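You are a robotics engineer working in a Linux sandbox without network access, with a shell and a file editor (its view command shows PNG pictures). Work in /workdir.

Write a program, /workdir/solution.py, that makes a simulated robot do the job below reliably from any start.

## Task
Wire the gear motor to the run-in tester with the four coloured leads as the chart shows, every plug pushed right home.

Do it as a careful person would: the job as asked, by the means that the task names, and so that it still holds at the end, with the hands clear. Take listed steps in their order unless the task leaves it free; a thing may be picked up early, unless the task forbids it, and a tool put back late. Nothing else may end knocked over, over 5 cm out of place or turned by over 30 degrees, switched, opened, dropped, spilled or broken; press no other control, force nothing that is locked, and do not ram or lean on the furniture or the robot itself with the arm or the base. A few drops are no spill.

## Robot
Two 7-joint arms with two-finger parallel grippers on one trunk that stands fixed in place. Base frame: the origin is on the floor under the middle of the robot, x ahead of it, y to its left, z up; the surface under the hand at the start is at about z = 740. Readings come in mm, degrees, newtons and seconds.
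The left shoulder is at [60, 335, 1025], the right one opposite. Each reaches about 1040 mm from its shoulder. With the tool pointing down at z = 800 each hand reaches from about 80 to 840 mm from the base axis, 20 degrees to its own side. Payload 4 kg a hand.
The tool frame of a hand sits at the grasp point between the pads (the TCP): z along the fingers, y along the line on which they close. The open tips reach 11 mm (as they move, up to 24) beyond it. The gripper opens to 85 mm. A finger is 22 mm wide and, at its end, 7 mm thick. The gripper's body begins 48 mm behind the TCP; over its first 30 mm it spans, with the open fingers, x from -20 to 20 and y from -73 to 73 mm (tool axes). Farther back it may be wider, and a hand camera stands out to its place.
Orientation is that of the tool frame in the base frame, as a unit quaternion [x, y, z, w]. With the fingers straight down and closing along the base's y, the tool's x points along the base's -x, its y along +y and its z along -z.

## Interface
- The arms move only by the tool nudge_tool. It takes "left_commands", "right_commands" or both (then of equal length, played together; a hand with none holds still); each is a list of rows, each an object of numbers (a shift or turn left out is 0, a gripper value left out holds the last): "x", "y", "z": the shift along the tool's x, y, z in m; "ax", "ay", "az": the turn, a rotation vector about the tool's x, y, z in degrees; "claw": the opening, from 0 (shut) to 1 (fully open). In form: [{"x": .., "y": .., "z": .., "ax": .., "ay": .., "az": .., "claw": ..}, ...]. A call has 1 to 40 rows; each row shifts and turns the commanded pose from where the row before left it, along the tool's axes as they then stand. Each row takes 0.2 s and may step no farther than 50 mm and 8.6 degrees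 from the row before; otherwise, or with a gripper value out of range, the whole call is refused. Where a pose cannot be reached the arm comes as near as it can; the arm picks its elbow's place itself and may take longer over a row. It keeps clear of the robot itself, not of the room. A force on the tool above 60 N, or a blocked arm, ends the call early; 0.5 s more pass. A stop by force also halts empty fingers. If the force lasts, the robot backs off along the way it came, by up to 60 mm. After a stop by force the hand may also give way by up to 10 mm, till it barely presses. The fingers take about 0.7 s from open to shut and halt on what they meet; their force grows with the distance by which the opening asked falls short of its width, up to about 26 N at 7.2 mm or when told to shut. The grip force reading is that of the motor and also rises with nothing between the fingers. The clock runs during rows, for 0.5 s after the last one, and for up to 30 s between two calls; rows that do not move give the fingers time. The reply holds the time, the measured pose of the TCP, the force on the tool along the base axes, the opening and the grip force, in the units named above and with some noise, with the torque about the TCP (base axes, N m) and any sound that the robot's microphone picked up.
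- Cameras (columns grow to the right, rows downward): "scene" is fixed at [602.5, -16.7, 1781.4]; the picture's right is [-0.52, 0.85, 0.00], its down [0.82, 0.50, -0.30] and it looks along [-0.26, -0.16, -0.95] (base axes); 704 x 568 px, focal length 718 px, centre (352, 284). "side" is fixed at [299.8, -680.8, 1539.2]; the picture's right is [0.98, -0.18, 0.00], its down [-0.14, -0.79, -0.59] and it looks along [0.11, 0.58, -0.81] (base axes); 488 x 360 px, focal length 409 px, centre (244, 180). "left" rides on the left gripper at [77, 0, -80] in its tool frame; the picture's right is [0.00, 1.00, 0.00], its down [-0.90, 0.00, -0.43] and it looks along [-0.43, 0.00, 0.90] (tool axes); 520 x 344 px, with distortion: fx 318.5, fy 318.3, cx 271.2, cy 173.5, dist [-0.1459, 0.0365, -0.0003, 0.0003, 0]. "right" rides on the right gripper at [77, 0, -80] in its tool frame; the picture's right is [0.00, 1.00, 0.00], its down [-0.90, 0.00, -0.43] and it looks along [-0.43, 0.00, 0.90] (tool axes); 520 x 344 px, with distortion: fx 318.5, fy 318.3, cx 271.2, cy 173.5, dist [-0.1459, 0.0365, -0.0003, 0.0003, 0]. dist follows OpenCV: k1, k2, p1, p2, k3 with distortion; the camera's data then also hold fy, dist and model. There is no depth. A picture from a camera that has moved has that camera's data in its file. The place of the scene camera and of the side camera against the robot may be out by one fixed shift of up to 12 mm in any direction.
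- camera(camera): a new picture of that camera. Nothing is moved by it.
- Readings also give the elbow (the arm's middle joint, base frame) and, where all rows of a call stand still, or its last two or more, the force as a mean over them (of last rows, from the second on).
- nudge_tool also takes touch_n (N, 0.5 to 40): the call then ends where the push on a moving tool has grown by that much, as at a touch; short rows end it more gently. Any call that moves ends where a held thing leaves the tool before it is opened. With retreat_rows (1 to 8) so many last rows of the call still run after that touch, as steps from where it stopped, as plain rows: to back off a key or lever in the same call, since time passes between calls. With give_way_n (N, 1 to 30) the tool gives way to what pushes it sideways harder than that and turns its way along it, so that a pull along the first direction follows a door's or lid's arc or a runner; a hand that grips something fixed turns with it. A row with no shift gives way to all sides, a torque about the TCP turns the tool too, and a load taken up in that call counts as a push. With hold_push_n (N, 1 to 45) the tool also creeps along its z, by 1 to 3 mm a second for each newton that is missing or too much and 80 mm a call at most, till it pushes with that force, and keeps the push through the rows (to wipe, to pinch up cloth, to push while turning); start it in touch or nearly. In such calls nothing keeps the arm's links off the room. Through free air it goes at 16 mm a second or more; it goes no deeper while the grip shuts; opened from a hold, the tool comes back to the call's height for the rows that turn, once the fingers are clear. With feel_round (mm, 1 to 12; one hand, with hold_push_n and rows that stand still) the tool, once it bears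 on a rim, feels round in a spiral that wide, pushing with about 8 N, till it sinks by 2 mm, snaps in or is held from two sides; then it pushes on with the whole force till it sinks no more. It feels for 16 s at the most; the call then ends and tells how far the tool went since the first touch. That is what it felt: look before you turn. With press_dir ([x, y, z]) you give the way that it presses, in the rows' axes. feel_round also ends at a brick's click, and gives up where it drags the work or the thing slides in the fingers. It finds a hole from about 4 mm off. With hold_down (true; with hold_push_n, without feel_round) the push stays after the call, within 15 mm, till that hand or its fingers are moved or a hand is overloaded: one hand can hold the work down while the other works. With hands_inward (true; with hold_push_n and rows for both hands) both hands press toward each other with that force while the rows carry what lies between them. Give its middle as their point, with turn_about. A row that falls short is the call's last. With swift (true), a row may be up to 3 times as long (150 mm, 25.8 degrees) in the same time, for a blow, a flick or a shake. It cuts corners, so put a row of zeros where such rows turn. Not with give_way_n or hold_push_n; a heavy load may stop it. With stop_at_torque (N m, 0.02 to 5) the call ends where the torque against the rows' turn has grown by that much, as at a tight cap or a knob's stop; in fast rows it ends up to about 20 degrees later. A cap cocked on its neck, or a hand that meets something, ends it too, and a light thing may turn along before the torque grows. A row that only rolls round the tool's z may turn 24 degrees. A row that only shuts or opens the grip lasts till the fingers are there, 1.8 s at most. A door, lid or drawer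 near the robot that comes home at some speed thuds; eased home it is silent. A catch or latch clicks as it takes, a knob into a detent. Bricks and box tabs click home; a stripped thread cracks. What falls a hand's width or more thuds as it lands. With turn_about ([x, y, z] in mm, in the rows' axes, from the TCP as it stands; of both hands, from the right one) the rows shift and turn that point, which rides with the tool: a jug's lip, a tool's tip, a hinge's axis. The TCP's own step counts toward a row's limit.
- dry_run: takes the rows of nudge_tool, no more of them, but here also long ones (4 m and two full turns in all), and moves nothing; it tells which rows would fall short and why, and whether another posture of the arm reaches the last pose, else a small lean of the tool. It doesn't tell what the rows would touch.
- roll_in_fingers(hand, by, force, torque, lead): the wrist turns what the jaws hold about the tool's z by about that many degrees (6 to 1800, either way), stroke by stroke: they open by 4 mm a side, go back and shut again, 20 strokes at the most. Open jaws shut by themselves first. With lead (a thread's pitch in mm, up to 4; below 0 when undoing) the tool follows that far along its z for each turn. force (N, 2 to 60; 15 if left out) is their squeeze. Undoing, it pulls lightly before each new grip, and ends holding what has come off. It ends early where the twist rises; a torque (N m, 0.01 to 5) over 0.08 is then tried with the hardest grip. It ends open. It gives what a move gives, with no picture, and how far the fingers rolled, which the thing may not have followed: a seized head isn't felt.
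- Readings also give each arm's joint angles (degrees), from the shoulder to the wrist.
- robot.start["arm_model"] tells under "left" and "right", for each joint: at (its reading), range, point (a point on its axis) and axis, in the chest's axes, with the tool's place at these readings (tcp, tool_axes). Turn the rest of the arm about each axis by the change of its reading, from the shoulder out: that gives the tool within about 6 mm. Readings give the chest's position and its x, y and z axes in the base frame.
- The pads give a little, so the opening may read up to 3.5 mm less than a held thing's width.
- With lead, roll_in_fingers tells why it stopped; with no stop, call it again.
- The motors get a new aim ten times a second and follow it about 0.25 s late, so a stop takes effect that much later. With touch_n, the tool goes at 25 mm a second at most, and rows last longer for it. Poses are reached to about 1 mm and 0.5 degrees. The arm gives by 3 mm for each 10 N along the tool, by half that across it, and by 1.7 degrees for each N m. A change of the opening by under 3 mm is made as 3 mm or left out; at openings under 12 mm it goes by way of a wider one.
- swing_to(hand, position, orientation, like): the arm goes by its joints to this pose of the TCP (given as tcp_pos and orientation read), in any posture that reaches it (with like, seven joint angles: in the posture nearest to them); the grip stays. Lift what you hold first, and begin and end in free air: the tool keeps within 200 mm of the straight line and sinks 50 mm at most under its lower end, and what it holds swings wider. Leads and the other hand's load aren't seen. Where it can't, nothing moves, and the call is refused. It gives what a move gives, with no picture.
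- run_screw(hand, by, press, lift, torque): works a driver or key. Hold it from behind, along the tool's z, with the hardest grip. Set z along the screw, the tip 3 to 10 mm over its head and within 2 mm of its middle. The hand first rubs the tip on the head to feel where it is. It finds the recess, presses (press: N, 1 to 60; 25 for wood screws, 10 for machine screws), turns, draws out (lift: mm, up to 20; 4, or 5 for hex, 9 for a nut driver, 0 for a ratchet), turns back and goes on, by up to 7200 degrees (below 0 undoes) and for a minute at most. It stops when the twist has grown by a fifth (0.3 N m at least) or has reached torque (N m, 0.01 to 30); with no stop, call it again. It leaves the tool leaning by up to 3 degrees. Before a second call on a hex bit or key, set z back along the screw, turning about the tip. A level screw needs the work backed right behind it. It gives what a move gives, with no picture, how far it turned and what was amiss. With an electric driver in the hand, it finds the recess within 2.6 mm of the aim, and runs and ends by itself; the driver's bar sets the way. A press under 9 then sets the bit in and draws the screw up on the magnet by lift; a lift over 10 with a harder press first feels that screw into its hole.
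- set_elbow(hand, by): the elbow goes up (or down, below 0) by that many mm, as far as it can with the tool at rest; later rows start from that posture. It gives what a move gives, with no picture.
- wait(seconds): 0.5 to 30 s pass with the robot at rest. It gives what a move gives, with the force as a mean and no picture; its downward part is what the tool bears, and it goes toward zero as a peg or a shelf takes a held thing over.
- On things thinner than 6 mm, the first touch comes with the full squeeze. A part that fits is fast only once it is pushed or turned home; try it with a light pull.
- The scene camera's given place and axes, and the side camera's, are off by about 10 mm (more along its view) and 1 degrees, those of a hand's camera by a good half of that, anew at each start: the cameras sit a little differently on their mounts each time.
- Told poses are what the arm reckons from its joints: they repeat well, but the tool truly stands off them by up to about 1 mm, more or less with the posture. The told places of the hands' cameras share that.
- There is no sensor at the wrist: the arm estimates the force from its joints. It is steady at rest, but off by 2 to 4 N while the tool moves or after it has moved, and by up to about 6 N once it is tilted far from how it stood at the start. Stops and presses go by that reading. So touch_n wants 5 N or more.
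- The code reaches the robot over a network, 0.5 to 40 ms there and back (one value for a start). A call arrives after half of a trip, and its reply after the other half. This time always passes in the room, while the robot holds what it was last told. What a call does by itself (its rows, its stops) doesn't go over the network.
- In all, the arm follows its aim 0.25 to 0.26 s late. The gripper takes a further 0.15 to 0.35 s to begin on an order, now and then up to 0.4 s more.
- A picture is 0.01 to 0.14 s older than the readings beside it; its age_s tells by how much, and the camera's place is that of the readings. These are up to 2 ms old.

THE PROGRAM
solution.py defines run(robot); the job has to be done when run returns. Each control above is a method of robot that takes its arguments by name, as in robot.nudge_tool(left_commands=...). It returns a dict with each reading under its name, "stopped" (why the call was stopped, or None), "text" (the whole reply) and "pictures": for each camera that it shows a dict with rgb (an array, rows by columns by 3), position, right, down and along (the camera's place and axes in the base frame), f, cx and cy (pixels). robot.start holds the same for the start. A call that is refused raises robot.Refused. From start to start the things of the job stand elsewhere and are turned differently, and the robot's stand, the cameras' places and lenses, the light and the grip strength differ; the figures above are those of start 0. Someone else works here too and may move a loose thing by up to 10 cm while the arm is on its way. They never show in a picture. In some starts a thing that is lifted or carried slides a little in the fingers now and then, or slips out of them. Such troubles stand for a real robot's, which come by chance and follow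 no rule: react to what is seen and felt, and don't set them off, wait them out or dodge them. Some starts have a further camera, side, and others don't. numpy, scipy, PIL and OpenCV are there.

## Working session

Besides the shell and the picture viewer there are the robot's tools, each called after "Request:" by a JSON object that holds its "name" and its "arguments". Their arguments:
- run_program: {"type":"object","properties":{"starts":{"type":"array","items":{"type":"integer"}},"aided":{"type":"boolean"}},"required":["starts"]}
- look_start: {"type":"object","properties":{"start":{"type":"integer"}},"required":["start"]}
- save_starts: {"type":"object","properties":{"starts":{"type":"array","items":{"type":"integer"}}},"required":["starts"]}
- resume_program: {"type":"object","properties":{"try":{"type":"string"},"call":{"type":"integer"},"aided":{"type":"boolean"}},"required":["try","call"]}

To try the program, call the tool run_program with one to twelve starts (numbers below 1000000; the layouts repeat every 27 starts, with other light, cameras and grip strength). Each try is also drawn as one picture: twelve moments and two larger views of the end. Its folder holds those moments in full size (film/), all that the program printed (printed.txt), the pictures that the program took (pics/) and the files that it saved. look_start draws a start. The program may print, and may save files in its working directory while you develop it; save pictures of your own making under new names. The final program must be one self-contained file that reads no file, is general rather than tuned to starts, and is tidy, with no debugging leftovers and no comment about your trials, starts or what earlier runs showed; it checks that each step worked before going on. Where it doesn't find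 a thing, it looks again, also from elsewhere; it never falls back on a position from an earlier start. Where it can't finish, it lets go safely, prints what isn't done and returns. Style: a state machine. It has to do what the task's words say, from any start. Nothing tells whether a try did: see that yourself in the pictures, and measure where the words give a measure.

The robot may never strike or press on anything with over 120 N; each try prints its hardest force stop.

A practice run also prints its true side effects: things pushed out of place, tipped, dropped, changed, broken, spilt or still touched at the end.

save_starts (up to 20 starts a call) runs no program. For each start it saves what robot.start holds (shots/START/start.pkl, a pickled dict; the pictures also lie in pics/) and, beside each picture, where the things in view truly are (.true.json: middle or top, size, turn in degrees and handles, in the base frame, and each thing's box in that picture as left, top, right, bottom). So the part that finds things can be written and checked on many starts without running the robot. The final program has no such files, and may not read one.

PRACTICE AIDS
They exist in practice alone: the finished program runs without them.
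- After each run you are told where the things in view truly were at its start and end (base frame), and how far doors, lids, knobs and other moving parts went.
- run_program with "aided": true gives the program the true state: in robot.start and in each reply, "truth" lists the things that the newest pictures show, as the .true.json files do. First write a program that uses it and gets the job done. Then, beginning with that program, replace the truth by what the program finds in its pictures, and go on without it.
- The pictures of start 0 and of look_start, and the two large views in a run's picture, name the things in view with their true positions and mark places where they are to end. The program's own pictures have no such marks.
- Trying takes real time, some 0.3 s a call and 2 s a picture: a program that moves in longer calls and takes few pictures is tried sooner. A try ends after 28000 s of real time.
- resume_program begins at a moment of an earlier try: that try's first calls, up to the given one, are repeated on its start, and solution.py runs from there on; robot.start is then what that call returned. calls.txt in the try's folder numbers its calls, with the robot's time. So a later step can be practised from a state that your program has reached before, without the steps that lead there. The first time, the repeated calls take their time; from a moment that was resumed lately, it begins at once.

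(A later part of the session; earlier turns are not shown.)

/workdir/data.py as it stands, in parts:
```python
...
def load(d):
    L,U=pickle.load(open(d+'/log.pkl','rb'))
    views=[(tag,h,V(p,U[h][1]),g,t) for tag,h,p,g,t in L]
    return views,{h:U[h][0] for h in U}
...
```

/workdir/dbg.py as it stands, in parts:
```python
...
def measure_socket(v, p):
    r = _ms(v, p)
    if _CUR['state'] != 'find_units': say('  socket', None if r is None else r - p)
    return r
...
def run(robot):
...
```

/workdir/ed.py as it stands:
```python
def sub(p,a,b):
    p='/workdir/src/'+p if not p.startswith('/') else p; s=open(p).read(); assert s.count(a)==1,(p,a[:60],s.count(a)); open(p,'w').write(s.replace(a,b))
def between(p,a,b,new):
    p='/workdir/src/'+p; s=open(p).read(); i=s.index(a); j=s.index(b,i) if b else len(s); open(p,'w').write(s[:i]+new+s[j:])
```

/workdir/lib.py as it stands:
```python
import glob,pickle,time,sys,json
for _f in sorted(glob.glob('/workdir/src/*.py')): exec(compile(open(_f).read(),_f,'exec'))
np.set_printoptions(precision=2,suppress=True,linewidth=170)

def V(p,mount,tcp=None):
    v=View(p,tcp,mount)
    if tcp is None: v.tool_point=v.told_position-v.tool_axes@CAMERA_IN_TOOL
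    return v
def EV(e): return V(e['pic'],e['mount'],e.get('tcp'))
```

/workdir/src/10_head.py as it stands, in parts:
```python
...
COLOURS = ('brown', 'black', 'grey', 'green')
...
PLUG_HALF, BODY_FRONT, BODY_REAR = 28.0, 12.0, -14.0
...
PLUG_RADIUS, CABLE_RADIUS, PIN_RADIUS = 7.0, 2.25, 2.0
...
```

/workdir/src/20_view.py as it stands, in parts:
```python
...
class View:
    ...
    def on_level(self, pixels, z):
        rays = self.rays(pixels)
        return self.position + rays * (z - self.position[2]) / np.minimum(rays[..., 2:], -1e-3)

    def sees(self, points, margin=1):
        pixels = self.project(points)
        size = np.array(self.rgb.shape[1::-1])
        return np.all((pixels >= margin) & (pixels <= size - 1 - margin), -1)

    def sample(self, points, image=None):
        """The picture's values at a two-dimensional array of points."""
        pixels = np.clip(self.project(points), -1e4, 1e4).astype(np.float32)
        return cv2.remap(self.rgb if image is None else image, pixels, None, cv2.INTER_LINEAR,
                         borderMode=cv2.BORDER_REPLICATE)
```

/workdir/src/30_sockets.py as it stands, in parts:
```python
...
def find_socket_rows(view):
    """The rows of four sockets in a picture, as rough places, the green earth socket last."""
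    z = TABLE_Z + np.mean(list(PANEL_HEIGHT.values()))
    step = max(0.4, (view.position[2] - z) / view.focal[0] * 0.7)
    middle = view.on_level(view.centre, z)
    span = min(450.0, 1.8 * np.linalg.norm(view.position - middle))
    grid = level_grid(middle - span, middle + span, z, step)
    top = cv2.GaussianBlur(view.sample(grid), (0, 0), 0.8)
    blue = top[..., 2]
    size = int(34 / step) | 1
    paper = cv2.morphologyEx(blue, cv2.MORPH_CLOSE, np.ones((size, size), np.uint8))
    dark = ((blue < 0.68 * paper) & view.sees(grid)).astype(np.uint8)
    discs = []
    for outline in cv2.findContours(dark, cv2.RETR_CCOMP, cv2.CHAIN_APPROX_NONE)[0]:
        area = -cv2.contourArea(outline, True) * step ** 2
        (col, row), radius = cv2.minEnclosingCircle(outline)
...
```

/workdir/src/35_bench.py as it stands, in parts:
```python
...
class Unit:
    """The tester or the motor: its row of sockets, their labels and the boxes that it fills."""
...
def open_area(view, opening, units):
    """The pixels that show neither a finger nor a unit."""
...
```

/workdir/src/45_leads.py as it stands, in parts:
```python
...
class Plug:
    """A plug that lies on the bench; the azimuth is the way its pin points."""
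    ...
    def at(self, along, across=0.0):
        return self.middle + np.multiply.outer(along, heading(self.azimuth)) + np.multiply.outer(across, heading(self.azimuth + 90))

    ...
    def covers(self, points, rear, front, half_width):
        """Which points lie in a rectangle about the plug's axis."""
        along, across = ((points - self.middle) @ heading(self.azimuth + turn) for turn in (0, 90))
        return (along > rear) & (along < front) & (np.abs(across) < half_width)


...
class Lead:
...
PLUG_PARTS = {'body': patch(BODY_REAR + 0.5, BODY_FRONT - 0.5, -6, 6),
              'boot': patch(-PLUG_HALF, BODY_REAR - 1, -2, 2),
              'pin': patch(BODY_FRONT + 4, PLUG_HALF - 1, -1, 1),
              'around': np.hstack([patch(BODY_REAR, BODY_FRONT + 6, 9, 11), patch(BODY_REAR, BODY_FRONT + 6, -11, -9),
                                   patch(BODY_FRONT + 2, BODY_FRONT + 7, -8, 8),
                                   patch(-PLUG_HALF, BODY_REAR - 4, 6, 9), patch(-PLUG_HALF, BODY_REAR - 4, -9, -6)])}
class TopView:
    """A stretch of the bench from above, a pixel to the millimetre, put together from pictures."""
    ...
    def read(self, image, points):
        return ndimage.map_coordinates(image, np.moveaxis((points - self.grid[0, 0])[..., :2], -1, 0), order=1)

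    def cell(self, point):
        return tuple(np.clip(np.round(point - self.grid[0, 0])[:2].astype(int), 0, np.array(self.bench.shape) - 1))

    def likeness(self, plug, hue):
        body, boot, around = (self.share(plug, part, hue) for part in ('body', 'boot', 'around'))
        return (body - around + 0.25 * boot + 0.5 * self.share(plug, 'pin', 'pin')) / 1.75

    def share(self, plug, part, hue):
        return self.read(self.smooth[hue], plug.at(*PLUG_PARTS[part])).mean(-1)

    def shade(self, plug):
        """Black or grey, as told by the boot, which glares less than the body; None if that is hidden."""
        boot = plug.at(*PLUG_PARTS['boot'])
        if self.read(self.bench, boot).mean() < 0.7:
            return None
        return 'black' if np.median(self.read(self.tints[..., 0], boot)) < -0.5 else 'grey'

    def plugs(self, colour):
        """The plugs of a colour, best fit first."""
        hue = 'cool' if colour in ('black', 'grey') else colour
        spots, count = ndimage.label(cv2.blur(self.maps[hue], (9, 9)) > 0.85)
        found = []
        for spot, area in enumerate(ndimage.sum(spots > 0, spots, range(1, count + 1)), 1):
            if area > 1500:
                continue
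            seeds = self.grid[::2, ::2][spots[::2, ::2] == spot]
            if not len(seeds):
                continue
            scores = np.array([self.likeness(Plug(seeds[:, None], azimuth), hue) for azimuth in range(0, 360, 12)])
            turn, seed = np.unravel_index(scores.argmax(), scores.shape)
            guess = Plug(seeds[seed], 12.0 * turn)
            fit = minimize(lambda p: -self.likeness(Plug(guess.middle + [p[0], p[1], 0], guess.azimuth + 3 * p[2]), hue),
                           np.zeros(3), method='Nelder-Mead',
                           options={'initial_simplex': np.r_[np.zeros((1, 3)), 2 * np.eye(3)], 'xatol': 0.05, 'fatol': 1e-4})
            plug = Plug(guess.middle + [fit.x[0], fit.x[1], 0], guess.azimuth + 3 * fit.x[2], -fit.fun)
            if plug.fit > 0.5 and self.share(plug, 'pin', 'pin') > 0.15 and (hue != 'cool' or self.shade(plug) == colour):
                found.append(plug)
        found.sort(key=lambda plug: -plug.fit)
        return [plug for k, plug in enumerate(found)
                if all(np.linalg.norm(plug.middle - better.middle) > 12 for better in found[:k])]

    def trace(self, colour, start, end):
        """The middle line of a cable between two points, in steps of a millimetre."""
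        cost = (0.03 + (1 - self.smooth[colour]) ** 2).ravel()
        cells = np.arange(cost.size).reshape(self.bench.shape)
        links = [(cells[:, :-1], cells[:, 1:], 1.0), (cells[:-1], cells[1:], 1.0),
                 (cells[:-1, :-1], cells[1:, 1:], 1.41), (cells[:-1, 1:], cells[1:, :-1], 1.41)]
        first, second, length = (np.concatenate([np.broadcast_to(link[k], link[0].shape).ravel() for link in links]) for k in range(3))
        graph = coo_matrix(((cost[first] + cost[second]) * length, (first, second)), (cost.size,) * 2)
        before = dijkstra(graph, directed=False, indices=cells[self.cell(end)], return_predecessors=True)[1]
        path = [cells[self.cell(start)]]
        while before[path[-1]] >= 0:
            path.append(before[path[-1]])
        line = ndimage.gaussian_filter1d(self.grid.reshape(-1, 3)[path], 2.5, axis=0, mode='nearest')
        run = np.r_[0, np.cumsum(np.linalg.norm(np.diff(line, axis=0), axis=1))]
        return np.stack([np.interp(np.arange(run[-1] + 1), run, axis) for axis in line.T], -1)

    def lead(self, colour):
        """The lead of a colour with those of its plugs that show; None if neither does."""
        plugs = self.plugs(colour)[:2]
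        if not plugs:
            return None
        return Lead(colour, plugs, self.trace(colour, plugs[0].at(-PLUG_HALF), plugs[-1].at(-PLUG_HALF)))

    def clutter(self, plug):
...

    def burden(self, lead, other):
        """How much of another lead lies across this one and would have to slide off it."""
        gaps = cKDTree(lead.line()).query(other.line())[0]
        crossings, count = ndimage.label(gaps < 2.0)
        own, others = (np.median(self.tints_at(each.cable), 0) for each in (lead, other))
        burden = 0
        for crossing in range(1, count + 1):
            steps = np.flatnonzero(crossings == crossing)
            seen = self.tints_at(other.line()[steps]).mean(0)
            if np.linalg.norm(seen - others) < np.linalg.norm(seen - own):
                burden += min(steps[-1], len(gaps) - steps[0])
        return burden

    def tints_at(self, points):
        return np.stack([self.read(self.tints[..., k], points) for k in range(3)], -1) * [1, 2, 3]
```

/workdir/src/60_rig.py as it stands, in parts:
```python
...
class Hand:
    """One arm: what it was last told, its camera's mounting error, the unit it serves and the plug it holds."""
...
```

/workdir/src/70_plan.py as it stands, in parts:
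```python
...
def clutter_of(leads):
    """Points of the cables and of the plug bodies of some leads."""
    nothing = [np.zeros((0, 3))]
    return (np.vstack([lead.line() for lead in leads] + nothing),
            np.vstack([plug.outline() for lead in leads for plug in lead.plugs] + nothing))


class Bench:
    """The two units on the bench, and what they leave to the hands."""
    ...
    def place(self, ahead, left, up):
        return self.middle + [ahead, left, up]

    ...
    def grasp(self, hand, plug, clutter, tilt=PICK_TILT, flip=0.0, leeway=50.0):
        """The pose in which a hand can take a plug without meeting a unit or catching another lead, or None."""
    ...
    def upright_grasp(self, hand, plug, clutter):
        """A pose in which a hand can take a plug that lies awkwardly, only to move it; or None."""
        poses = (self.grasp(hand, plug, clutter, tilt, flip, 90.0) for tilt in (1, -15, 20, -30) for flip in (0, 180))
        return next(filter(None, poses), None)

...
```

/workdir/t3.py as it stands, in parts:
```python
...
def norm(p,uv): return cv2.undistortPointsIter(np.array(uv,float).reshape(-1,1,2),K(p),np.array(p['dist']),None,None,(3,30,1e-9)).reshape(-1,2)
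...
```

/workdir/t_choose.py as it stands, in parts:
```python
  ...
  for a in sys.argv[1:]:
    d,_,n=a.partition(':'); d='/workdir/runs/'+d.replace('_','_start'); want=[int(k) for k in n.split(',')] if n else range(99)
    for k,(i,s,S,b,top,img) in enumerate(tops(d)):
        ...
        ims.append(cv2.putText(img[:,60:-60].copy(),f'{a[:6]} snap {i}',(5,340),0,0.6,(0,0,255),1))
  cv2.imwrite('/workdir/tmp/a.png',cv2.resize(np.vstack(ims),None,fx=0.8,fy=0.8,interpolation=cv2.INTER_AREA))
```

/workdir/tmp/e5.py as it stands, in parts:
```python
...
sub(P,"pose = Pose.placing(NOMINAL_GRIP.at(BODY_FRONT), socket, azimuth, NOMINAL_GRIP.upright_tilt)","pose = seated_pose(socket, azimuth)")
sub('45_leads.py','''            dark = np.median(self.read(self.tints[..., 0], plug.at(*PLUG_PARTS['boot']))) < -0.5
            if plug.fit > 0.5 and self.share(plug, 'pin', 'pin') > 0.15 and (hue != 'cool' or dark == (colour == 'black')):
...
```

```bash
cd /workdir && cat > tmp/t81.py <<'E'
exec(open('/workdir/lib.py').read())
import resource
for f in sorted(glob.glob('runs/026_start81/pics/*.json'))[-3:]:
    if 'scene' in f or 'side' in f: continue
    p=json.load(open(f)); p['rgb']=cv2.imread(f[:-4]+'png')[...,::-1]
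    v=V(p,np.zeros(6)); t=time.time(); R=find_socket_rows(v); print(f,len(R),round(time.time()-t,2),resource.getrusage(0).ru_maxrss//1000,'MB',flush=True)
    for r in R: print([measure_socket(v,q) for q in r],flush=True)
E
timeout 100 python tmp/t81.py; echo rc $?; free -g; nproc; cat runs/026_start81/calls.txt | sed -n 1,42p | tr '\n' ';'
```

```text
runs/026_start81/pics/037_left.json 1 0.9 443 MB
[array([474.86, 127.46, 823.68]), array([474.92,  89.48, 823.68]), array([475.03,  51.46, 823.68]), array([475.2 ,  13.45, 823.68])]
runs/026_start81/pics/043_right.json 1 0.88 518 MB
[array([ 494.34, -168.88,  865.69]), array([ 494.09, -206.82,  865.69]), array([ 493.82, -244.79,  865.69]), array([ 493.65, -282.79,  865.69])]
runs/026_start81/pics/046_right.json 1 1.57 885 MB
[array([ 495.57, -168.09,  867.33]), array([ 495.19, -206.04,  867.33]), array([ 494.86, -244.04,  867.33]), array([ 494.58, -282.05,  867.33])]
rc 0
               total        used        free      shared  buff/cache   available
Mem:               3           0           3           0           0           3
Swap:              0           0           0
2
1 0.1 s dry_run;2 2.6 s nudge_tool;3 12.7 s swing_to;4 24.0 s swing_to;5 24.1 s dry_run;6 27.0 s nudge_tool;7 27.1 s camera;8 27.4 s camera;9 27.8 s dry_run;10 29.6 s nudge_tool;11 29.6 s dry_run;12 31.8 s nudge_tool;13 31.8 s camera;14 32.4 s dry_run;15 34.3 s nudge_tool;16 34.3 s camera;17 35.0 s dry_run;18 37.1 s nudge_tool;19 37.2 s camera;20 38.0 s dry_run;21 40.1 s nudge_tool;22 40.1 s camera;23 41.0 s dry_run;24 42.7 s nudge_tool;25 42.7 s camera;26 43.3 s dry_run;27 46.0 s nudge_tool;28 46.1 s camera;29 46.6 s dry_run;30 48.6 s nudge_tool;31 48.6 s camera;32 49.2 s dry_run;33 51.3 s nudge_tool;34 51.4 s dry_run;35 53.5 s nudge_tool;36 53.5 s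 camera;37 54.3 s dry_run;38 56.1 s nudge_tool;39 56.2 s camera;
```

```bash
cd /workdir && cp -r src tmp/src_bak2 && cat ed.py && python - <<'E'
exec(open('ed.py').read())
s=open('src/30_sockets.py').read()
s=s.replace("""    step = max(0.4, (view.position[2] - z) / view.focal[0] * 0.7)
    middle = view.on_level(view.centre, z)
    span = min(450.0, 1.8 * np.linalg.norm(view.position - middle))
""","""    middle = view.on_level(view.centre, z)
    span = min(400.0, 1.3 * np.linalg.norm(view.position - middle))
    step = span / 450
""")
open('src/30_sockets.py','w').write(s)
E
cat > tmp/t82.py <<'E'
exec(open('/workdir/lib.py').read())
import resource
new=find_socket_rows
exec(open('tmp/src_bak2/30_sockets.py').read()); old=find_socket_rows
import collections; C=collections.Counter()
for d in sorted(glob.glob('runs/026_*/log.pkl')+glob.glob('runs/024_*/log.pkl')):
    L,S=pickle.load(open(d,'rb')); rows=[h['unit'][1] for h in S[-1]['hands']]
    for k,e in enumerate(L):
        if e['state']!='find_units': continue
        v=EV(e); t=time.time(); R=new(v); t=time.time()-t
        good=[r for r in R if min(np.abs(r-q).max() for q in rows)<25 and (k<2 or all(measure_socket(v,p) is not None for p in r))]
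        C[len(R),len(good)]+=1
        if len(good)==0 or len(R)!=len(good): print(d,k,len(R),len(good),'old',len(old(v)) if len(sys.argv)>1 else '')
print(C,t,resource.getrusage(0).ru_maxrss//1000,'MB')
E
python tmp/t82.py; grep -h calibrate runs/02[46]_*/trace.txt | awk '{print $2}' | sort | uniq -c
```

```text
def sub(p,a,b):
    p='/workdir/src/'+p if not p.startswith('/') else p; s=open(p).read(); assert s.count(a)==1,(p,a[:60],s.count(a)); open(p,'w').write(s.replace(a,b))
def between(p,a,b,new):
    p='/workdir/src/'+p; s=open(p).read(); i=s.index(a); j=s.index(b,i) if b else len(s); open(p,'w').write(s[:i]+new+s[j:])
runs/024_start69/log.pkl 5 1 0 old 
runs/026_start102/log.pkl 5 1 0 old 
runs/026_start102/log.pkl 12 1 0 old 
runs/026_start94/log.pkl 5 1 0 old 
runs/026_start98/log.pkl 5 1 0 old 
runs/026_start98/log.pkl 12 1 0 old 
Counter({(1, 1): 269, (2, 2): 22, (1, 0): 6}) 0.12578344345092773 307 MB
      1 (5,
     11 (6,
     26 (7,
```

```bash
cd /workdir && cat > surveys.py <<'E'
# all logged surveys: yields (name, shots, bench, wired, truth)
exec(open('/workdir/lib.py').read())
def surveys(pattern='02[4-9]_*', first_only=True):
    for d in sorted(sum((glob.glob('/workdir/runs/'+p) for p in pattern.split()),[])):
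        try: L,S=pickle.load(open(d+'/log.pkl','rb'))
        except FileNotFoundError: continue
        name=d.split('/')[-1].replace('start','')
        if isinstance(S,dict):
            U=[Unit('tester',S['left'][0],None),Unit('motor',S['right'][0],None)]
            sh=[(V(p,S[h][1]),g) for tag,h,p,g,t in L if tag=='survey']; tr=sum((t or [] for tag,h,p,g,t in L if tag=='survey'),[])
            yield name,sh,Bench(*U),{},tr; continue
        if not S[-1]['hands'][1]['unit']: continue
        b=Bench(*[Unit(*h['unit'],None) for h in S[-1]['hands']])
        for i,s in enumerate(S[:-1]):
            if s['state']!='survey': continue
            E=[e for e in L if e['state']=='survey' and s['time']<e['time']<=S[i+1]['time']+0.01]
            if len(E)<4: continue
            yield f'{name}:{i}',[(EV(e),e['opening']) for e in E],b,s['wired'],sum((e['truth'] or [] for e in E),[])
            if first_only: break
def topview(sh,b): return TopView(sh,b.units,b.place(-290,-560,0),b.place(60,560,0),b.z+5)
def photo(top,sh):
    rgb=0;W=0
    for v,g in sh:
        w=(200/np.linalg.norm(top.grid-v.position,axis=-1))**10*v.sees(top.grid)*v.sample(top.grid,open_area(v,g,[]))
        rgb=rgb+v.sample(top.grid)*w[...,None];W=W+w
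    return (rgb/(W[...,None]+1e-12)).astype(np.uint8)
def flip(img): return img[::-1,::-1,::-1].copy()
def sheet(ims,cols,sc):
    while len(ims)%cols: ims.append(ims[0]*0)
    cv2.imwrite('/workdir/tmp/a.png',cv2.resize(np.vstack([np.hstack(ims[i:i+cols]) for i in range(0,len(ims),cols)]),None,fx=sc,fy=sc,interpolation=cv2.INTER_AREA))
E
cat > tmp/t83.py <<'E'
exec(open('/workdir/surveys.py').read())
ims=[];seen=set()
for name,sh,b,wired,tr in surveys('026_* 024_* 019_* 013_* 010_start24'):
    lay=int(name.split(':')[0].split('_')[1])%27
    if lay in seen or not sh: continue
    seen.add(lay); top=topview(sh,b); leads={c:l for c in COLOURS if (l:=top.lead(c))}
    hands=[Hand('left',1),Hand('right',-1)]; out=[]
    for c,l in leads.items():
        oth=[o for o in leads.values() if o is not l]; cl=clutter_of(oth)
        P=sorted(l.plugs,key=lambda p:-p.middle[1])
        out.append(c[:3]+'['+'/'.join(''.join(h.name[0].upper() if b.grasp(h,p,cl) else h.name[0] if b.upright_grasp(h,p,cl) and h.side*(p.middle-b.middle)[1]>0 else '' for h in hands) or '-' for p in P)+']'+','.join(o.colour[:3]+str(int(top.burden(l,o))) for o in oth if top.burden(l,o)))
    print(lay,name,*out)
    ims.append((lay,cv2.putText(flip(photo(top,sh))[50:310,90:-90].copy(),str(lay),(5,25),0,0.9,(0,0,255),2)))
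sheet([i for l,i in sorted(ims,key=lambda x:x[0])],3,0.55)
E
python tmp/t83.py | sort -n
```

```text
1 013_28 bro[L/R] bla[L/R]gre274 gre[l/R] gre[R]
2 013_29 bro[l/R] bla[L] gre[L/R] gre[R]
3 013_30 bro[L/R] bla[L/R] gre[L/R] gre[-/R]gre596
4 024_58:3 bro[L/R] bla[L/R] gre[R] gre[-/R]
5 013_32 bro[L/R] bla[L/R]gre97 gre[-/R]bla48 gre[L/r]bla192,gre216
6 024_60:3 bro[L/R] bla[L/R] gre[l/R] gre[L/R]
7 019_7:3 bro[L/R] bla[L/R] gre[L/R] gre[L/R]
8 013_35 bro[L/r]gre159 bla[L] gre[l/R]gre199 gre[-/R]bro266
9 026_90:3 bro[L/R] bla[L/R] gre[l/R] gre[L/R]
10 026_91:3 bro[L/r]gre469 bla[L/R] gre[L/R]bro104 gre[L/R]
11 026_92:3 bro[L/R] bla[L/R]gre230 gre[L/R] gre[L/R]
12 026_93:3 bro[L/R] bla[L/R] gre[L/R] gre[L/R]
13 026_94:3 bro[L/R]gre145 bla[L/R] gre[l/R] gre[L/R]
14 013_41 bro[L/R] bla[L/R] gre[-/R] gre[L/R]
15 013_42 bro[L/R] bla[R] gre[R] gre[R]
16 013_43 bro[L/R] bla[L/R]bro40,gre272 gre[L/R]bro269,bla229 gre[L/R]
17 026_98:3 bro[L/R] bla[L/R] gre[L/R] gre[L/R]
18 013_45 bro[L/R] bla[L/R] gre[L/R] gre[L/R]bro155
19 026_100:3 bro[L/R] bla[L/R] gre[L/R] gre[L/R]bro206
20 013_47 bro[L/R]gre86 bla[L/R] gre[L/R]gre152 gre[-/R]
21 026_102:3 bro[L/R] bla[L/R] gre[-/R] gre[L/R]
22 026_103:3 bro[L/R]gre252 bla[L/R] gre[L/R] gre[L/R]
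23 026_104:3 bro[L/R] bla[L/R] gre[L/R] gre[L/R]
24 010_24 bro[L/r]gre196 bla[L/R] gre[L/R] gre[L/R]
25 026_106:3 bro[L/R] bla[L/R] gre[L/R]gre181 gre[L/R]
```

View /workdir/tmp/a.png

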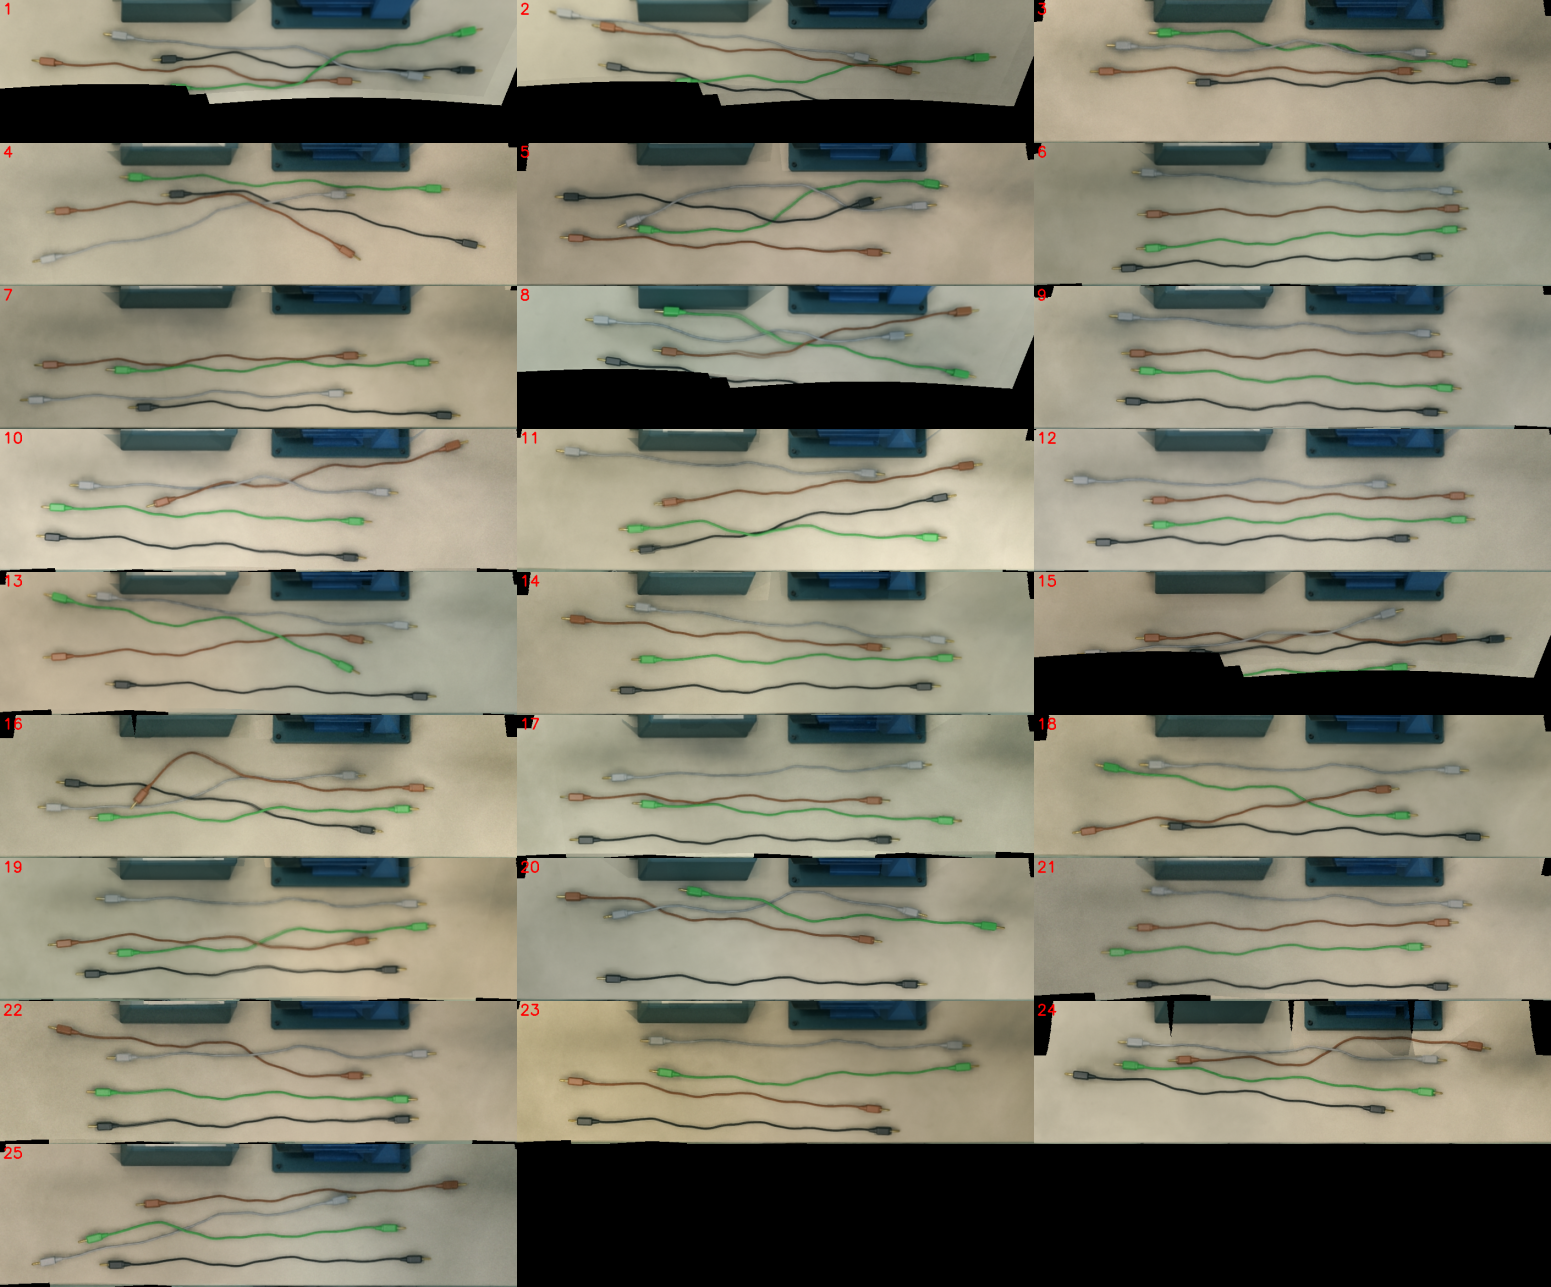

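```bash
cd /workdir && cat > tmp/t84.py <<'E'
exec(open('/workdir/surveys.py').read())
rows=[]
for name,sh,b,wired,tr in surveys(sys.argv[1] if len(sys.argv)>1 else '02[46]_* 019_*',False):
    top=topview(sh,b); T={(t['name'].split()[0],tuple(t['centre'])) for t in tr if t['name'].endswith('plug')}
    for c in COLOURS:
        if c in wired: continue
        P=top.plugs(c); hue='cool' if c in('black','grey') else c
        for p in P:
            e=min([np.linalg.norm(p.middle[:2]-t[1][:2]) for t in T if t[0]==c],default=99)
            rows.append((c,p.fit,top.share(p,'pin','pin'),top.share(p,'body',hue),e))
            if e>8: print('FALSE?',name,c,(p.middle-b.middle).round(),round(p.fit,2),round(e))
        for cc,t in T:
            if cc==c and not any(np.linalg.norm(p.middle[:2]-t[:2])<8 for p in P):
                best=max((Plug(np.array([t[0],t[1],745.]),a) for a in range(0,360,6)),key=lambda p:top.likeness(p,hue))
                print('MISS',name,c,(np.array(t)-b.middle).round(),'fit %.2f'%top.likeness(best,hue),{k:round(float(top.share(best,k,'pin' if k=='pin' else hue)),2) for k in PLUG_PARTS},'blur %.2f'%top.read(cv2.blur(top.maps[hue],(9,9)),best.at(np.arange(-8,8.))).max(),top.shade(best),top.tints_at(best.at(np.arange(-8,8.))).mean(0)/[1,2,3])
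for c in COLOURS:
    a=np.array([r[1:] for r in rows if r[0]==c and r[-1]<=8]); print(c,len(a),'fit/pin/body pct',*[np.percentile(a[:,k],[0,5,50]).round(2) for k in range(3)])
E
python tmp/t84.py
```

```text
MISS 019_8:3 black [-128.  296.    7.] fit 0.55 {'body': 0.52, 'boot': 0.63, 'pin': 0.59, 'around': 0.0} blur 0.79 black [-0.24 -0.02  0.08]
MISS 024_58:3 grey [-200.  384.    7.] fit 0.64 {'body': 0.66, 'boot': 0.84, 'pin': 0.56, 'around': 0.03} blur 0.79 grey [ 0.09 -0.03  0.08]
MISS 024_58:11 grey [-200.  384.    7.] fit 0.64 {'body': 0.67, 'boot': 0.81, 'pin': 0.55, 'around': 0.03} blur 0.82 grey [ 0.1  -0.03  0.08]
MISS 024_58:19 grey [-203.  381.    7.] fit 0.67 {'body': 0.67, 'boot': 0.67, 'pin': 0.71, 'around': 0.03} blur 0.79 grey [ 0.09 -0.03  0.08]
MISS 024_58:19 grey [-49. -53.  14.] fit 0.53 {'body': 0.59, 'boot': 0.0, 'pin': 0.79, 'around': 0.05} blur 1.00 None [-0.07 -0.05  0.1 ]
MISS 024_58:41 grey [-1. -8. 23.] fit 0.12 {'body': 0.2, 'boot': 0.19, 'pin': 0.0, 'around': 0.04} blur 0.27 None [-0.45 -0.37  0.  ]
MISS 024_58:44 grey [-1. -8. 23.] fit 0.10 {'body': 0.18, 'boot': 0.14, 'pin': 0.0, 'around': 0.03} blur 0.20 None [-0.44 -0.39 -0.02]
MISS 024_58:55 grey [-3. -8. 23.] fit 0.19 {'body': 0.27, 'boot': 0.45, 'pin': 0.0, 'around': 0.05} blur 0.50 None [-0.52 -0.24  0.06]
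MISS 024_58:58 grey [-3. -8. 23.] fit 0.18 {'body': 0.29, 'boot': 0.31, 'pin': 0.0, 'around': 0.05} blur 0.72 grey [-0.53 -0.28  0.05]
MISS 024_58:61 grey [-3. -8. 23.] fit 0.19 {'body': 0.3, 'boot': 0.32, 'pin': 0.0, 'around': 0.05} blur 0.48 None [-0.51 -0.24  0.06]
MISS 024_58:64 grey [-3. -8. 23.] fit 0.14 {'body': 0.25, 'boot': 0.28, 'pin': 0.0, 'around': 0.06} blur 0.63 grey [-0.55 -0.32  0.04]
MISS 024_59:31 black [-0. -2. 11.] fit 0.51 {'body': 0.98, 'boot': 0.95, 'pin': 0.0, 'around': 0.32} blur 1.00 black [-1.15 -0.29  0.26]
brown 66 fit/pin/body pct [0.73 0.79 0.89] [0.27 0.51 0.82] [0.85 0.89 0.93]
black 84 fit/pin/body pct [0.7  0.72 0.86] [0.41 0.63 0.82] [0.71 0.83 0.92]
grey 98 fit/pin/body pct [0.75 0.79 0.87] [0.38 0.55 0.78] [0.77 0.87 0.96]
green 100 fit/pin/body pct [0.76 0.82 0.9 ] [0.38 0.55 0.81] [0.93 0.97 0.98]
```

```bash
cd /workdir && python - <<'E'
import re,glob
R=[]
for f in sorted(glob.glob('runs/024_*/trace.txt')):
    L=open(f).read().split('\n'); st=''
    for i,l in enumerate(L):
        if l.startswith('STATE'): st=l.split()[2]
        elif st=='push_home' and l.startswith('  mv') and L[i-1].startswith('  depth_in') and i+2<len(L) and L[i+1].startswith('  depth_in') and L[i+2].startswith('  mv') and L[i+2].split()[1]==l.split()[1]:
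            F=re.search(r'F \[([^\]]*)\]',l).group(1).split()
            R.append((f[14:16],l.split()[1],float(L[i-1].split()[1]),float(L[i+1].split()[1]),float(F[2]),'snap' in l))
import numpy as np
a=np.array([r[2:5] for r in R if r[5]]); print(len(a),'snap: before/after/F',np.percentile(a,[0,10,50,90,100],axis=0).T)
print([r for r in R if not r[5]])
import subprocess
print(subprocess.run("grep -h bare_pin runs/024_*/trace.txt | awk '{print $2}' | sort -n | tail -8 | tr '\n' ' '; grep -h -c snap runs/024_*/trace.txt | tr '\n' ' '; grep -h 'feel_round' runs/024_*/trace.txt | wc -l;  grep -h 'feel_round' runs/024_*/trace.txt | grep -c snap",shell=True,capture_output=True,text=True).stdout)
E
grep -n "sound\|heard" dbg.py | cut -c1-60; python - <<'E'
import pickle
print([k for k in pickle.load(open('/workdir/shots/2/start.pkl','rb'))])
E
```

```text
59 snap: before/after/F [[ 6.2   8.16  9.1  10.72 13.4 ]
 [14.3  15.3  15.8  16.64 17.9 ]
 [13.7  16.94 22.1  26.02 29.7 ]]
[('69', 'r', 8.0, 11.4, 32.6, False), ('74', 'l', 10.2, 14.6, 18.4, False), ('74', 'r', 12.8, 14.6, 26.9, False)]
0.016 0.018 0.018 0.019 0.02 0.023 0.026 0.062 8 6 6 6 8 8 9 8 20
0

14:        say('  mv', h.name[0], self.reply['time'], g.poin
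['stopped', 'text', 'time', 'left_tcp_pos', 'left_orientation', 'left_contact_force', 'left_ft_torque', 'left_finger_gap', 'left_gripper_force', 'left_joint angles', 'left_elbow', 'right_tcp_pos', 'right_orientation', 'right_contact_force', 'right_ft_torque', 'right_finger_gap', 'right_gripper_force', 'right_joint angles', 'right_elbow', 'chest position', 'chest axes', 'pictures', 'arm_model']
```

View /workdir/runs/024_start74/film/11_442s.png

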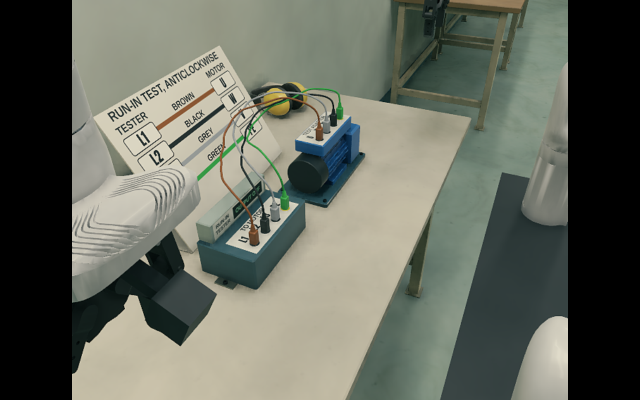

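```bash
cd /workdir && python - <<'E'
exec(open('ed.py').read())
between('45_leads.py','    def plugs(self, colour):','    def trace(','''    def fitted(self, guess, hue):
        def moved(p, fit=0.0):
            return Plug(guess.middle + [p[0], p[1], 0], guess.azimuth + 3 * p[2], fit)

        best = minimize(lambda p: -self.likeness(moved(p), hue), np.zeros(3), method='Nelder-Mead',
                        options={'initial_simplex': np.r_[np.zeros((1, 3)), 2 * np.eye(3)], 'xatol': 0.05, 'fatol': 1e-4})
        return moved(best.x, -best.fun)

    def plugs(self, colour):
        """The plugs of a colour, best fit first."""
        hue = 'cool' if colour in ('black', 'grey') else colour
        thick = (cv2.blur(self.maps[hue], (9, 9)) > 0.65) & (cv2.blur(self.maps[hue], (45, 45)) < 0.55)
        seeds, found = self.grid[::2, ::2][thick[::2, ::2]], []
        scores = np.array([self.likeness(Plug(seeds[:, None], azimuth), hue) for azimuth in range(0, 360, 12)])
        while (scores > 0.4).any():
            turn, seed = np.unravel_index(scores.argmax(), scores.shape)
            guess = Plug(seeds[seed], 12.0 * turn)
            scores[:, guess.covers(seeds, -PLUG_HALF, PLUG_HALF, PLUG_RADIUS + 2)] = 0
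            plug = self.fitted(guess, hue)
            if (plug.fit > 0.5 and self.share(plug, 'pin', 'pin') > 0.15 and (hue != 'cool' or self.shade(plug) == colour)
                    and all(np.linalg.norm(plug.middle - other.middle) > 12 for other in found)):
                found.append(plug)
        return sorted(found, key=lambda plug: -plug.fit)

''')
sub('45_leads.py','''    def trace(self, colour, start, end):
        """The middle line of a cable between two points, in steps of a millimetre."""''','''    def trace(self, colour, start, end=None):
        """The middle line of a cable between two points, or as far as it shows, in steps of a millimetre."""''')
sub('45_leads.py','''        before = dijkstra(graph, directed=False, indices=cells[self.cell(end)], return_predecessors=True)[1]
        path = [cells[self.cell(start)]]
        while before[path[-1]] >= 0:
            path.append(before[path[-1]])
        line = ndimage.gaussian_filter1d(self.grid.reshape(-1, 3)[path], 2.5, axis=0, mode='nearest')
''','''        effort, before = dijkstra(graph, directed=False, indices=cells[self.cell(start)], return_predecessors=True)
        points = self.grid.reshape(-1, 3)
        path = [np.argmax(np.linalg.norm(points - start, axis=1) - effort) if end is None else cells[self.cell(end)]]
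        while before[path[-1]] >= 0:
            path.append(before[path[-1]])
        line = ndimage.gaussian_filter1d(points[path[::-1]], 2.5, axis=0, mode='nearest')
''')
sub('45_leads.py','''        if not plugs:
            return None
        return Lead(colour, plugs, self.trace(colour, plugs[0].at(-PLUG_HALF), plugs[-1].at(-PLUG_HALF)))
''','''        return Lead(colour, plugs, self.trace(colour, *(plug.at(-PLUG_HALF) for plug in plugs))) if plugs else None
''')
between('45_leads.py','    def burden(','    def tints_at','''    def buried(self, lead, others):
        """Which steps of a lead's line have one of the other leads lying on top."""
        line = lead.line()
        under = np.zeros(len(line), bool)
        for other in others:
            crossings, count = ndimage.label(cKDTree(other.line()).query(line)[0] < 2.0)
            own_tints, other_tints = (np.median(self.tints_at(each.cable), 0) for each in (lead, other))
            for crossing in range(1, count + 1):
                seen = self.tints_at(line[crossings == crossing]).mean(0)
                under[crossings == crossing] |= np.linalg.norm(seen - other_tints) < np.linalg.norm(seen - own_tints)
        return under

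''')
E
python tmp/t84.py; cat > tmp/t85.py <<'E'
exec(open('/workdir/surveys.py').read())
ims=[];out=[]
for name,sh,b,wired,tr in surveys(sys.argv[1]):
    if not sh: continue
    top=topview(sh,b); leads=[l for c in COLOURS if (l:=top.lead(c))]; ph=None
    for lead,other in itertools.permutations(leads,2):
        line=lead.line(); cr,n=ndimage.label(cKDTree(other.line()).query(line)[0]<2.0)
        a,o=(np.median(top.tints_at(e.cable),0) for e in (lead,other))
        for k in range(1,n+1):
            seen=top.tints_at(line[cr==k]).mean(0); m=(seen-a)@(o-a)/((o-a)@(o-a))
            if ph is None: ph=photo(top,sh)
            i,j=top.cell(line[cr==k].mean(0)); im=cv2.resize(flip(np.pad(ph,((30,30),(50,50),(0,0)))[i+10:i+50,j+10:j+90]),None,fx=2.5,fy=2.5,interpolation=cv2.INTER_CUBIC)
            cv2.putText(im,f'{name} {lead.colour[:4]}/{other.colour[:4]} {m:.2f}',(1,10),0,0.38,(0,0,255),1)
            out.append((abs(m-0.5),im,m))
out.sort(key=lambda x:x[0]); print(len(out),np.array([o[2] for o in out]))
sheet([o[1] for o in out[:30]],6,1)
E
python tmp/t85.py '026_* 024_* 019_* 013_start30 013_start32 013_start35 013_start43 013_start45 013_start47 010_start24'
```

```text
FALSE? 024_56:30 green [-38.  66.   5.] 0.53 23
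MISS 024_58:19 grey [-49. -53.  14.] fit 0.53 {'body': 0.59, 'boot': 0.0, 'pin': 0.79, 'around': 0.05} blur 1.00 None [-0.07 -0.05  0.1 ]
MISS 024_58:41 grey [-1. -8. 23.] fit 0.12 {'body': 0.2, 'boot': 0.19, 'pin': 0.0, 'around': 0.04} blur 0.27 None [-0.45 -0.37  0.  ]
MISS 024_58:44 grey [-1. -8. 23.] fit 0.10 {'body': 0.18, 'boot': 0.14, 'pin': 0.0, 'around': 0.03} blur 0.20 None [-0.44 -0.39 -0.02]
MISS 024_58:55 grey [-3. -8. 23.] fit 0.19 {'body': 0.27, 'boot': 0.45, 'pin': 0.0, 'around': 0.05} blur 0.50 None [-0.52 -0.24  0.06]
MISS 024_58:58 grey [-3. -8. 23.] fit 0.18 {'body': 0.29, 'boot': 0.31, 'pin': 0.0, 'around': 0.05} blur 0.72 grey [-0.53 -0.28  0.05]
MISS 024_58:61 grey [-3. -8. 23.] fit 0.19 {'body': 0.3, 'boot': 0.32, 'pin': 0.0, 'around': 0.05} blur 0.48 None [-0.51 -0.24  0.06]
MISS 024_58:64 grey [-3. -8. 23.] fit 0.14 {'body': 0.25, 'boot': 0.28, 'pin': 0.0, 'around': 0.06} blur 0.63 grey [-0.55 -0.32  0.04]
MISS 024_59:31 black [-0. -2. 11.] fit 0.51 {'body': 0.98, 'boot': 0.95, 'pin': 0.0, 'around': 0.32} blur 1.00 black [-1.15 -0.29  0.26]
FALSE? 026_100:3 green [-138.  -18.    5.] 0.51 263
brown 66 fit/pin/body pct [0.73 0.79 0.89] [0.27 0.51 0.82] [0.85 0.89 0.93]
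black 85 fit/pin/body pct [0.57 0.72 0.86] [0.41 0.61 0.82] [0.53 0.83 0.92]
grey 101 fit/pin/body pct [0.72 0.78 0.86] [0.38 0.55 0.78] [0.73 0.87 0.96]
green 100 fit/pin/body pct [0.76 0.82 0.9 ] [0.38 0.55 0.81] [0.93 0.97 0.98]
106 [ 0.61  0.68  0.68  0.28  0.23  0.79  0.18  0.82  0.83  0.84  0.84  0.86  0.14  0.86  0.87  0.87  0.87  0.88  0.88  0.88  0.88  0.89  0.89  0.89  0.89  0.89  0.9   0.9
  0.91  0.91  0.09  0.92  0.92  0.92  0.92  0.92  0.92  0.07  0.93  0.93  0.93  0.06  0.94  0.94  0.94  0.94  0.05  0.05  0.95  0.95  0.95  0.05  0.95  0.96  0.04  0.04
  0.96  0.03  0.03  0.03  0.98  0.02  0.02  0.01  0.01  0.01  0.01  0.01  1.    0.    0.    1.   -0.   -0.   -0.   -0.01 -0.01 -0.01 -0.01 -0.01 -0.02  1.02 -0.02 -0.03
 -0.03 -0.03 -0.03 -0.04 -0.04 -0.04  1.04 -0.05 -0.06 -0.06 -0.08 -0.08 -0.09  1.1  -0.1  -0.11 -0.13  1.13 -0.18 -0.2   1.2  -0.26]
```

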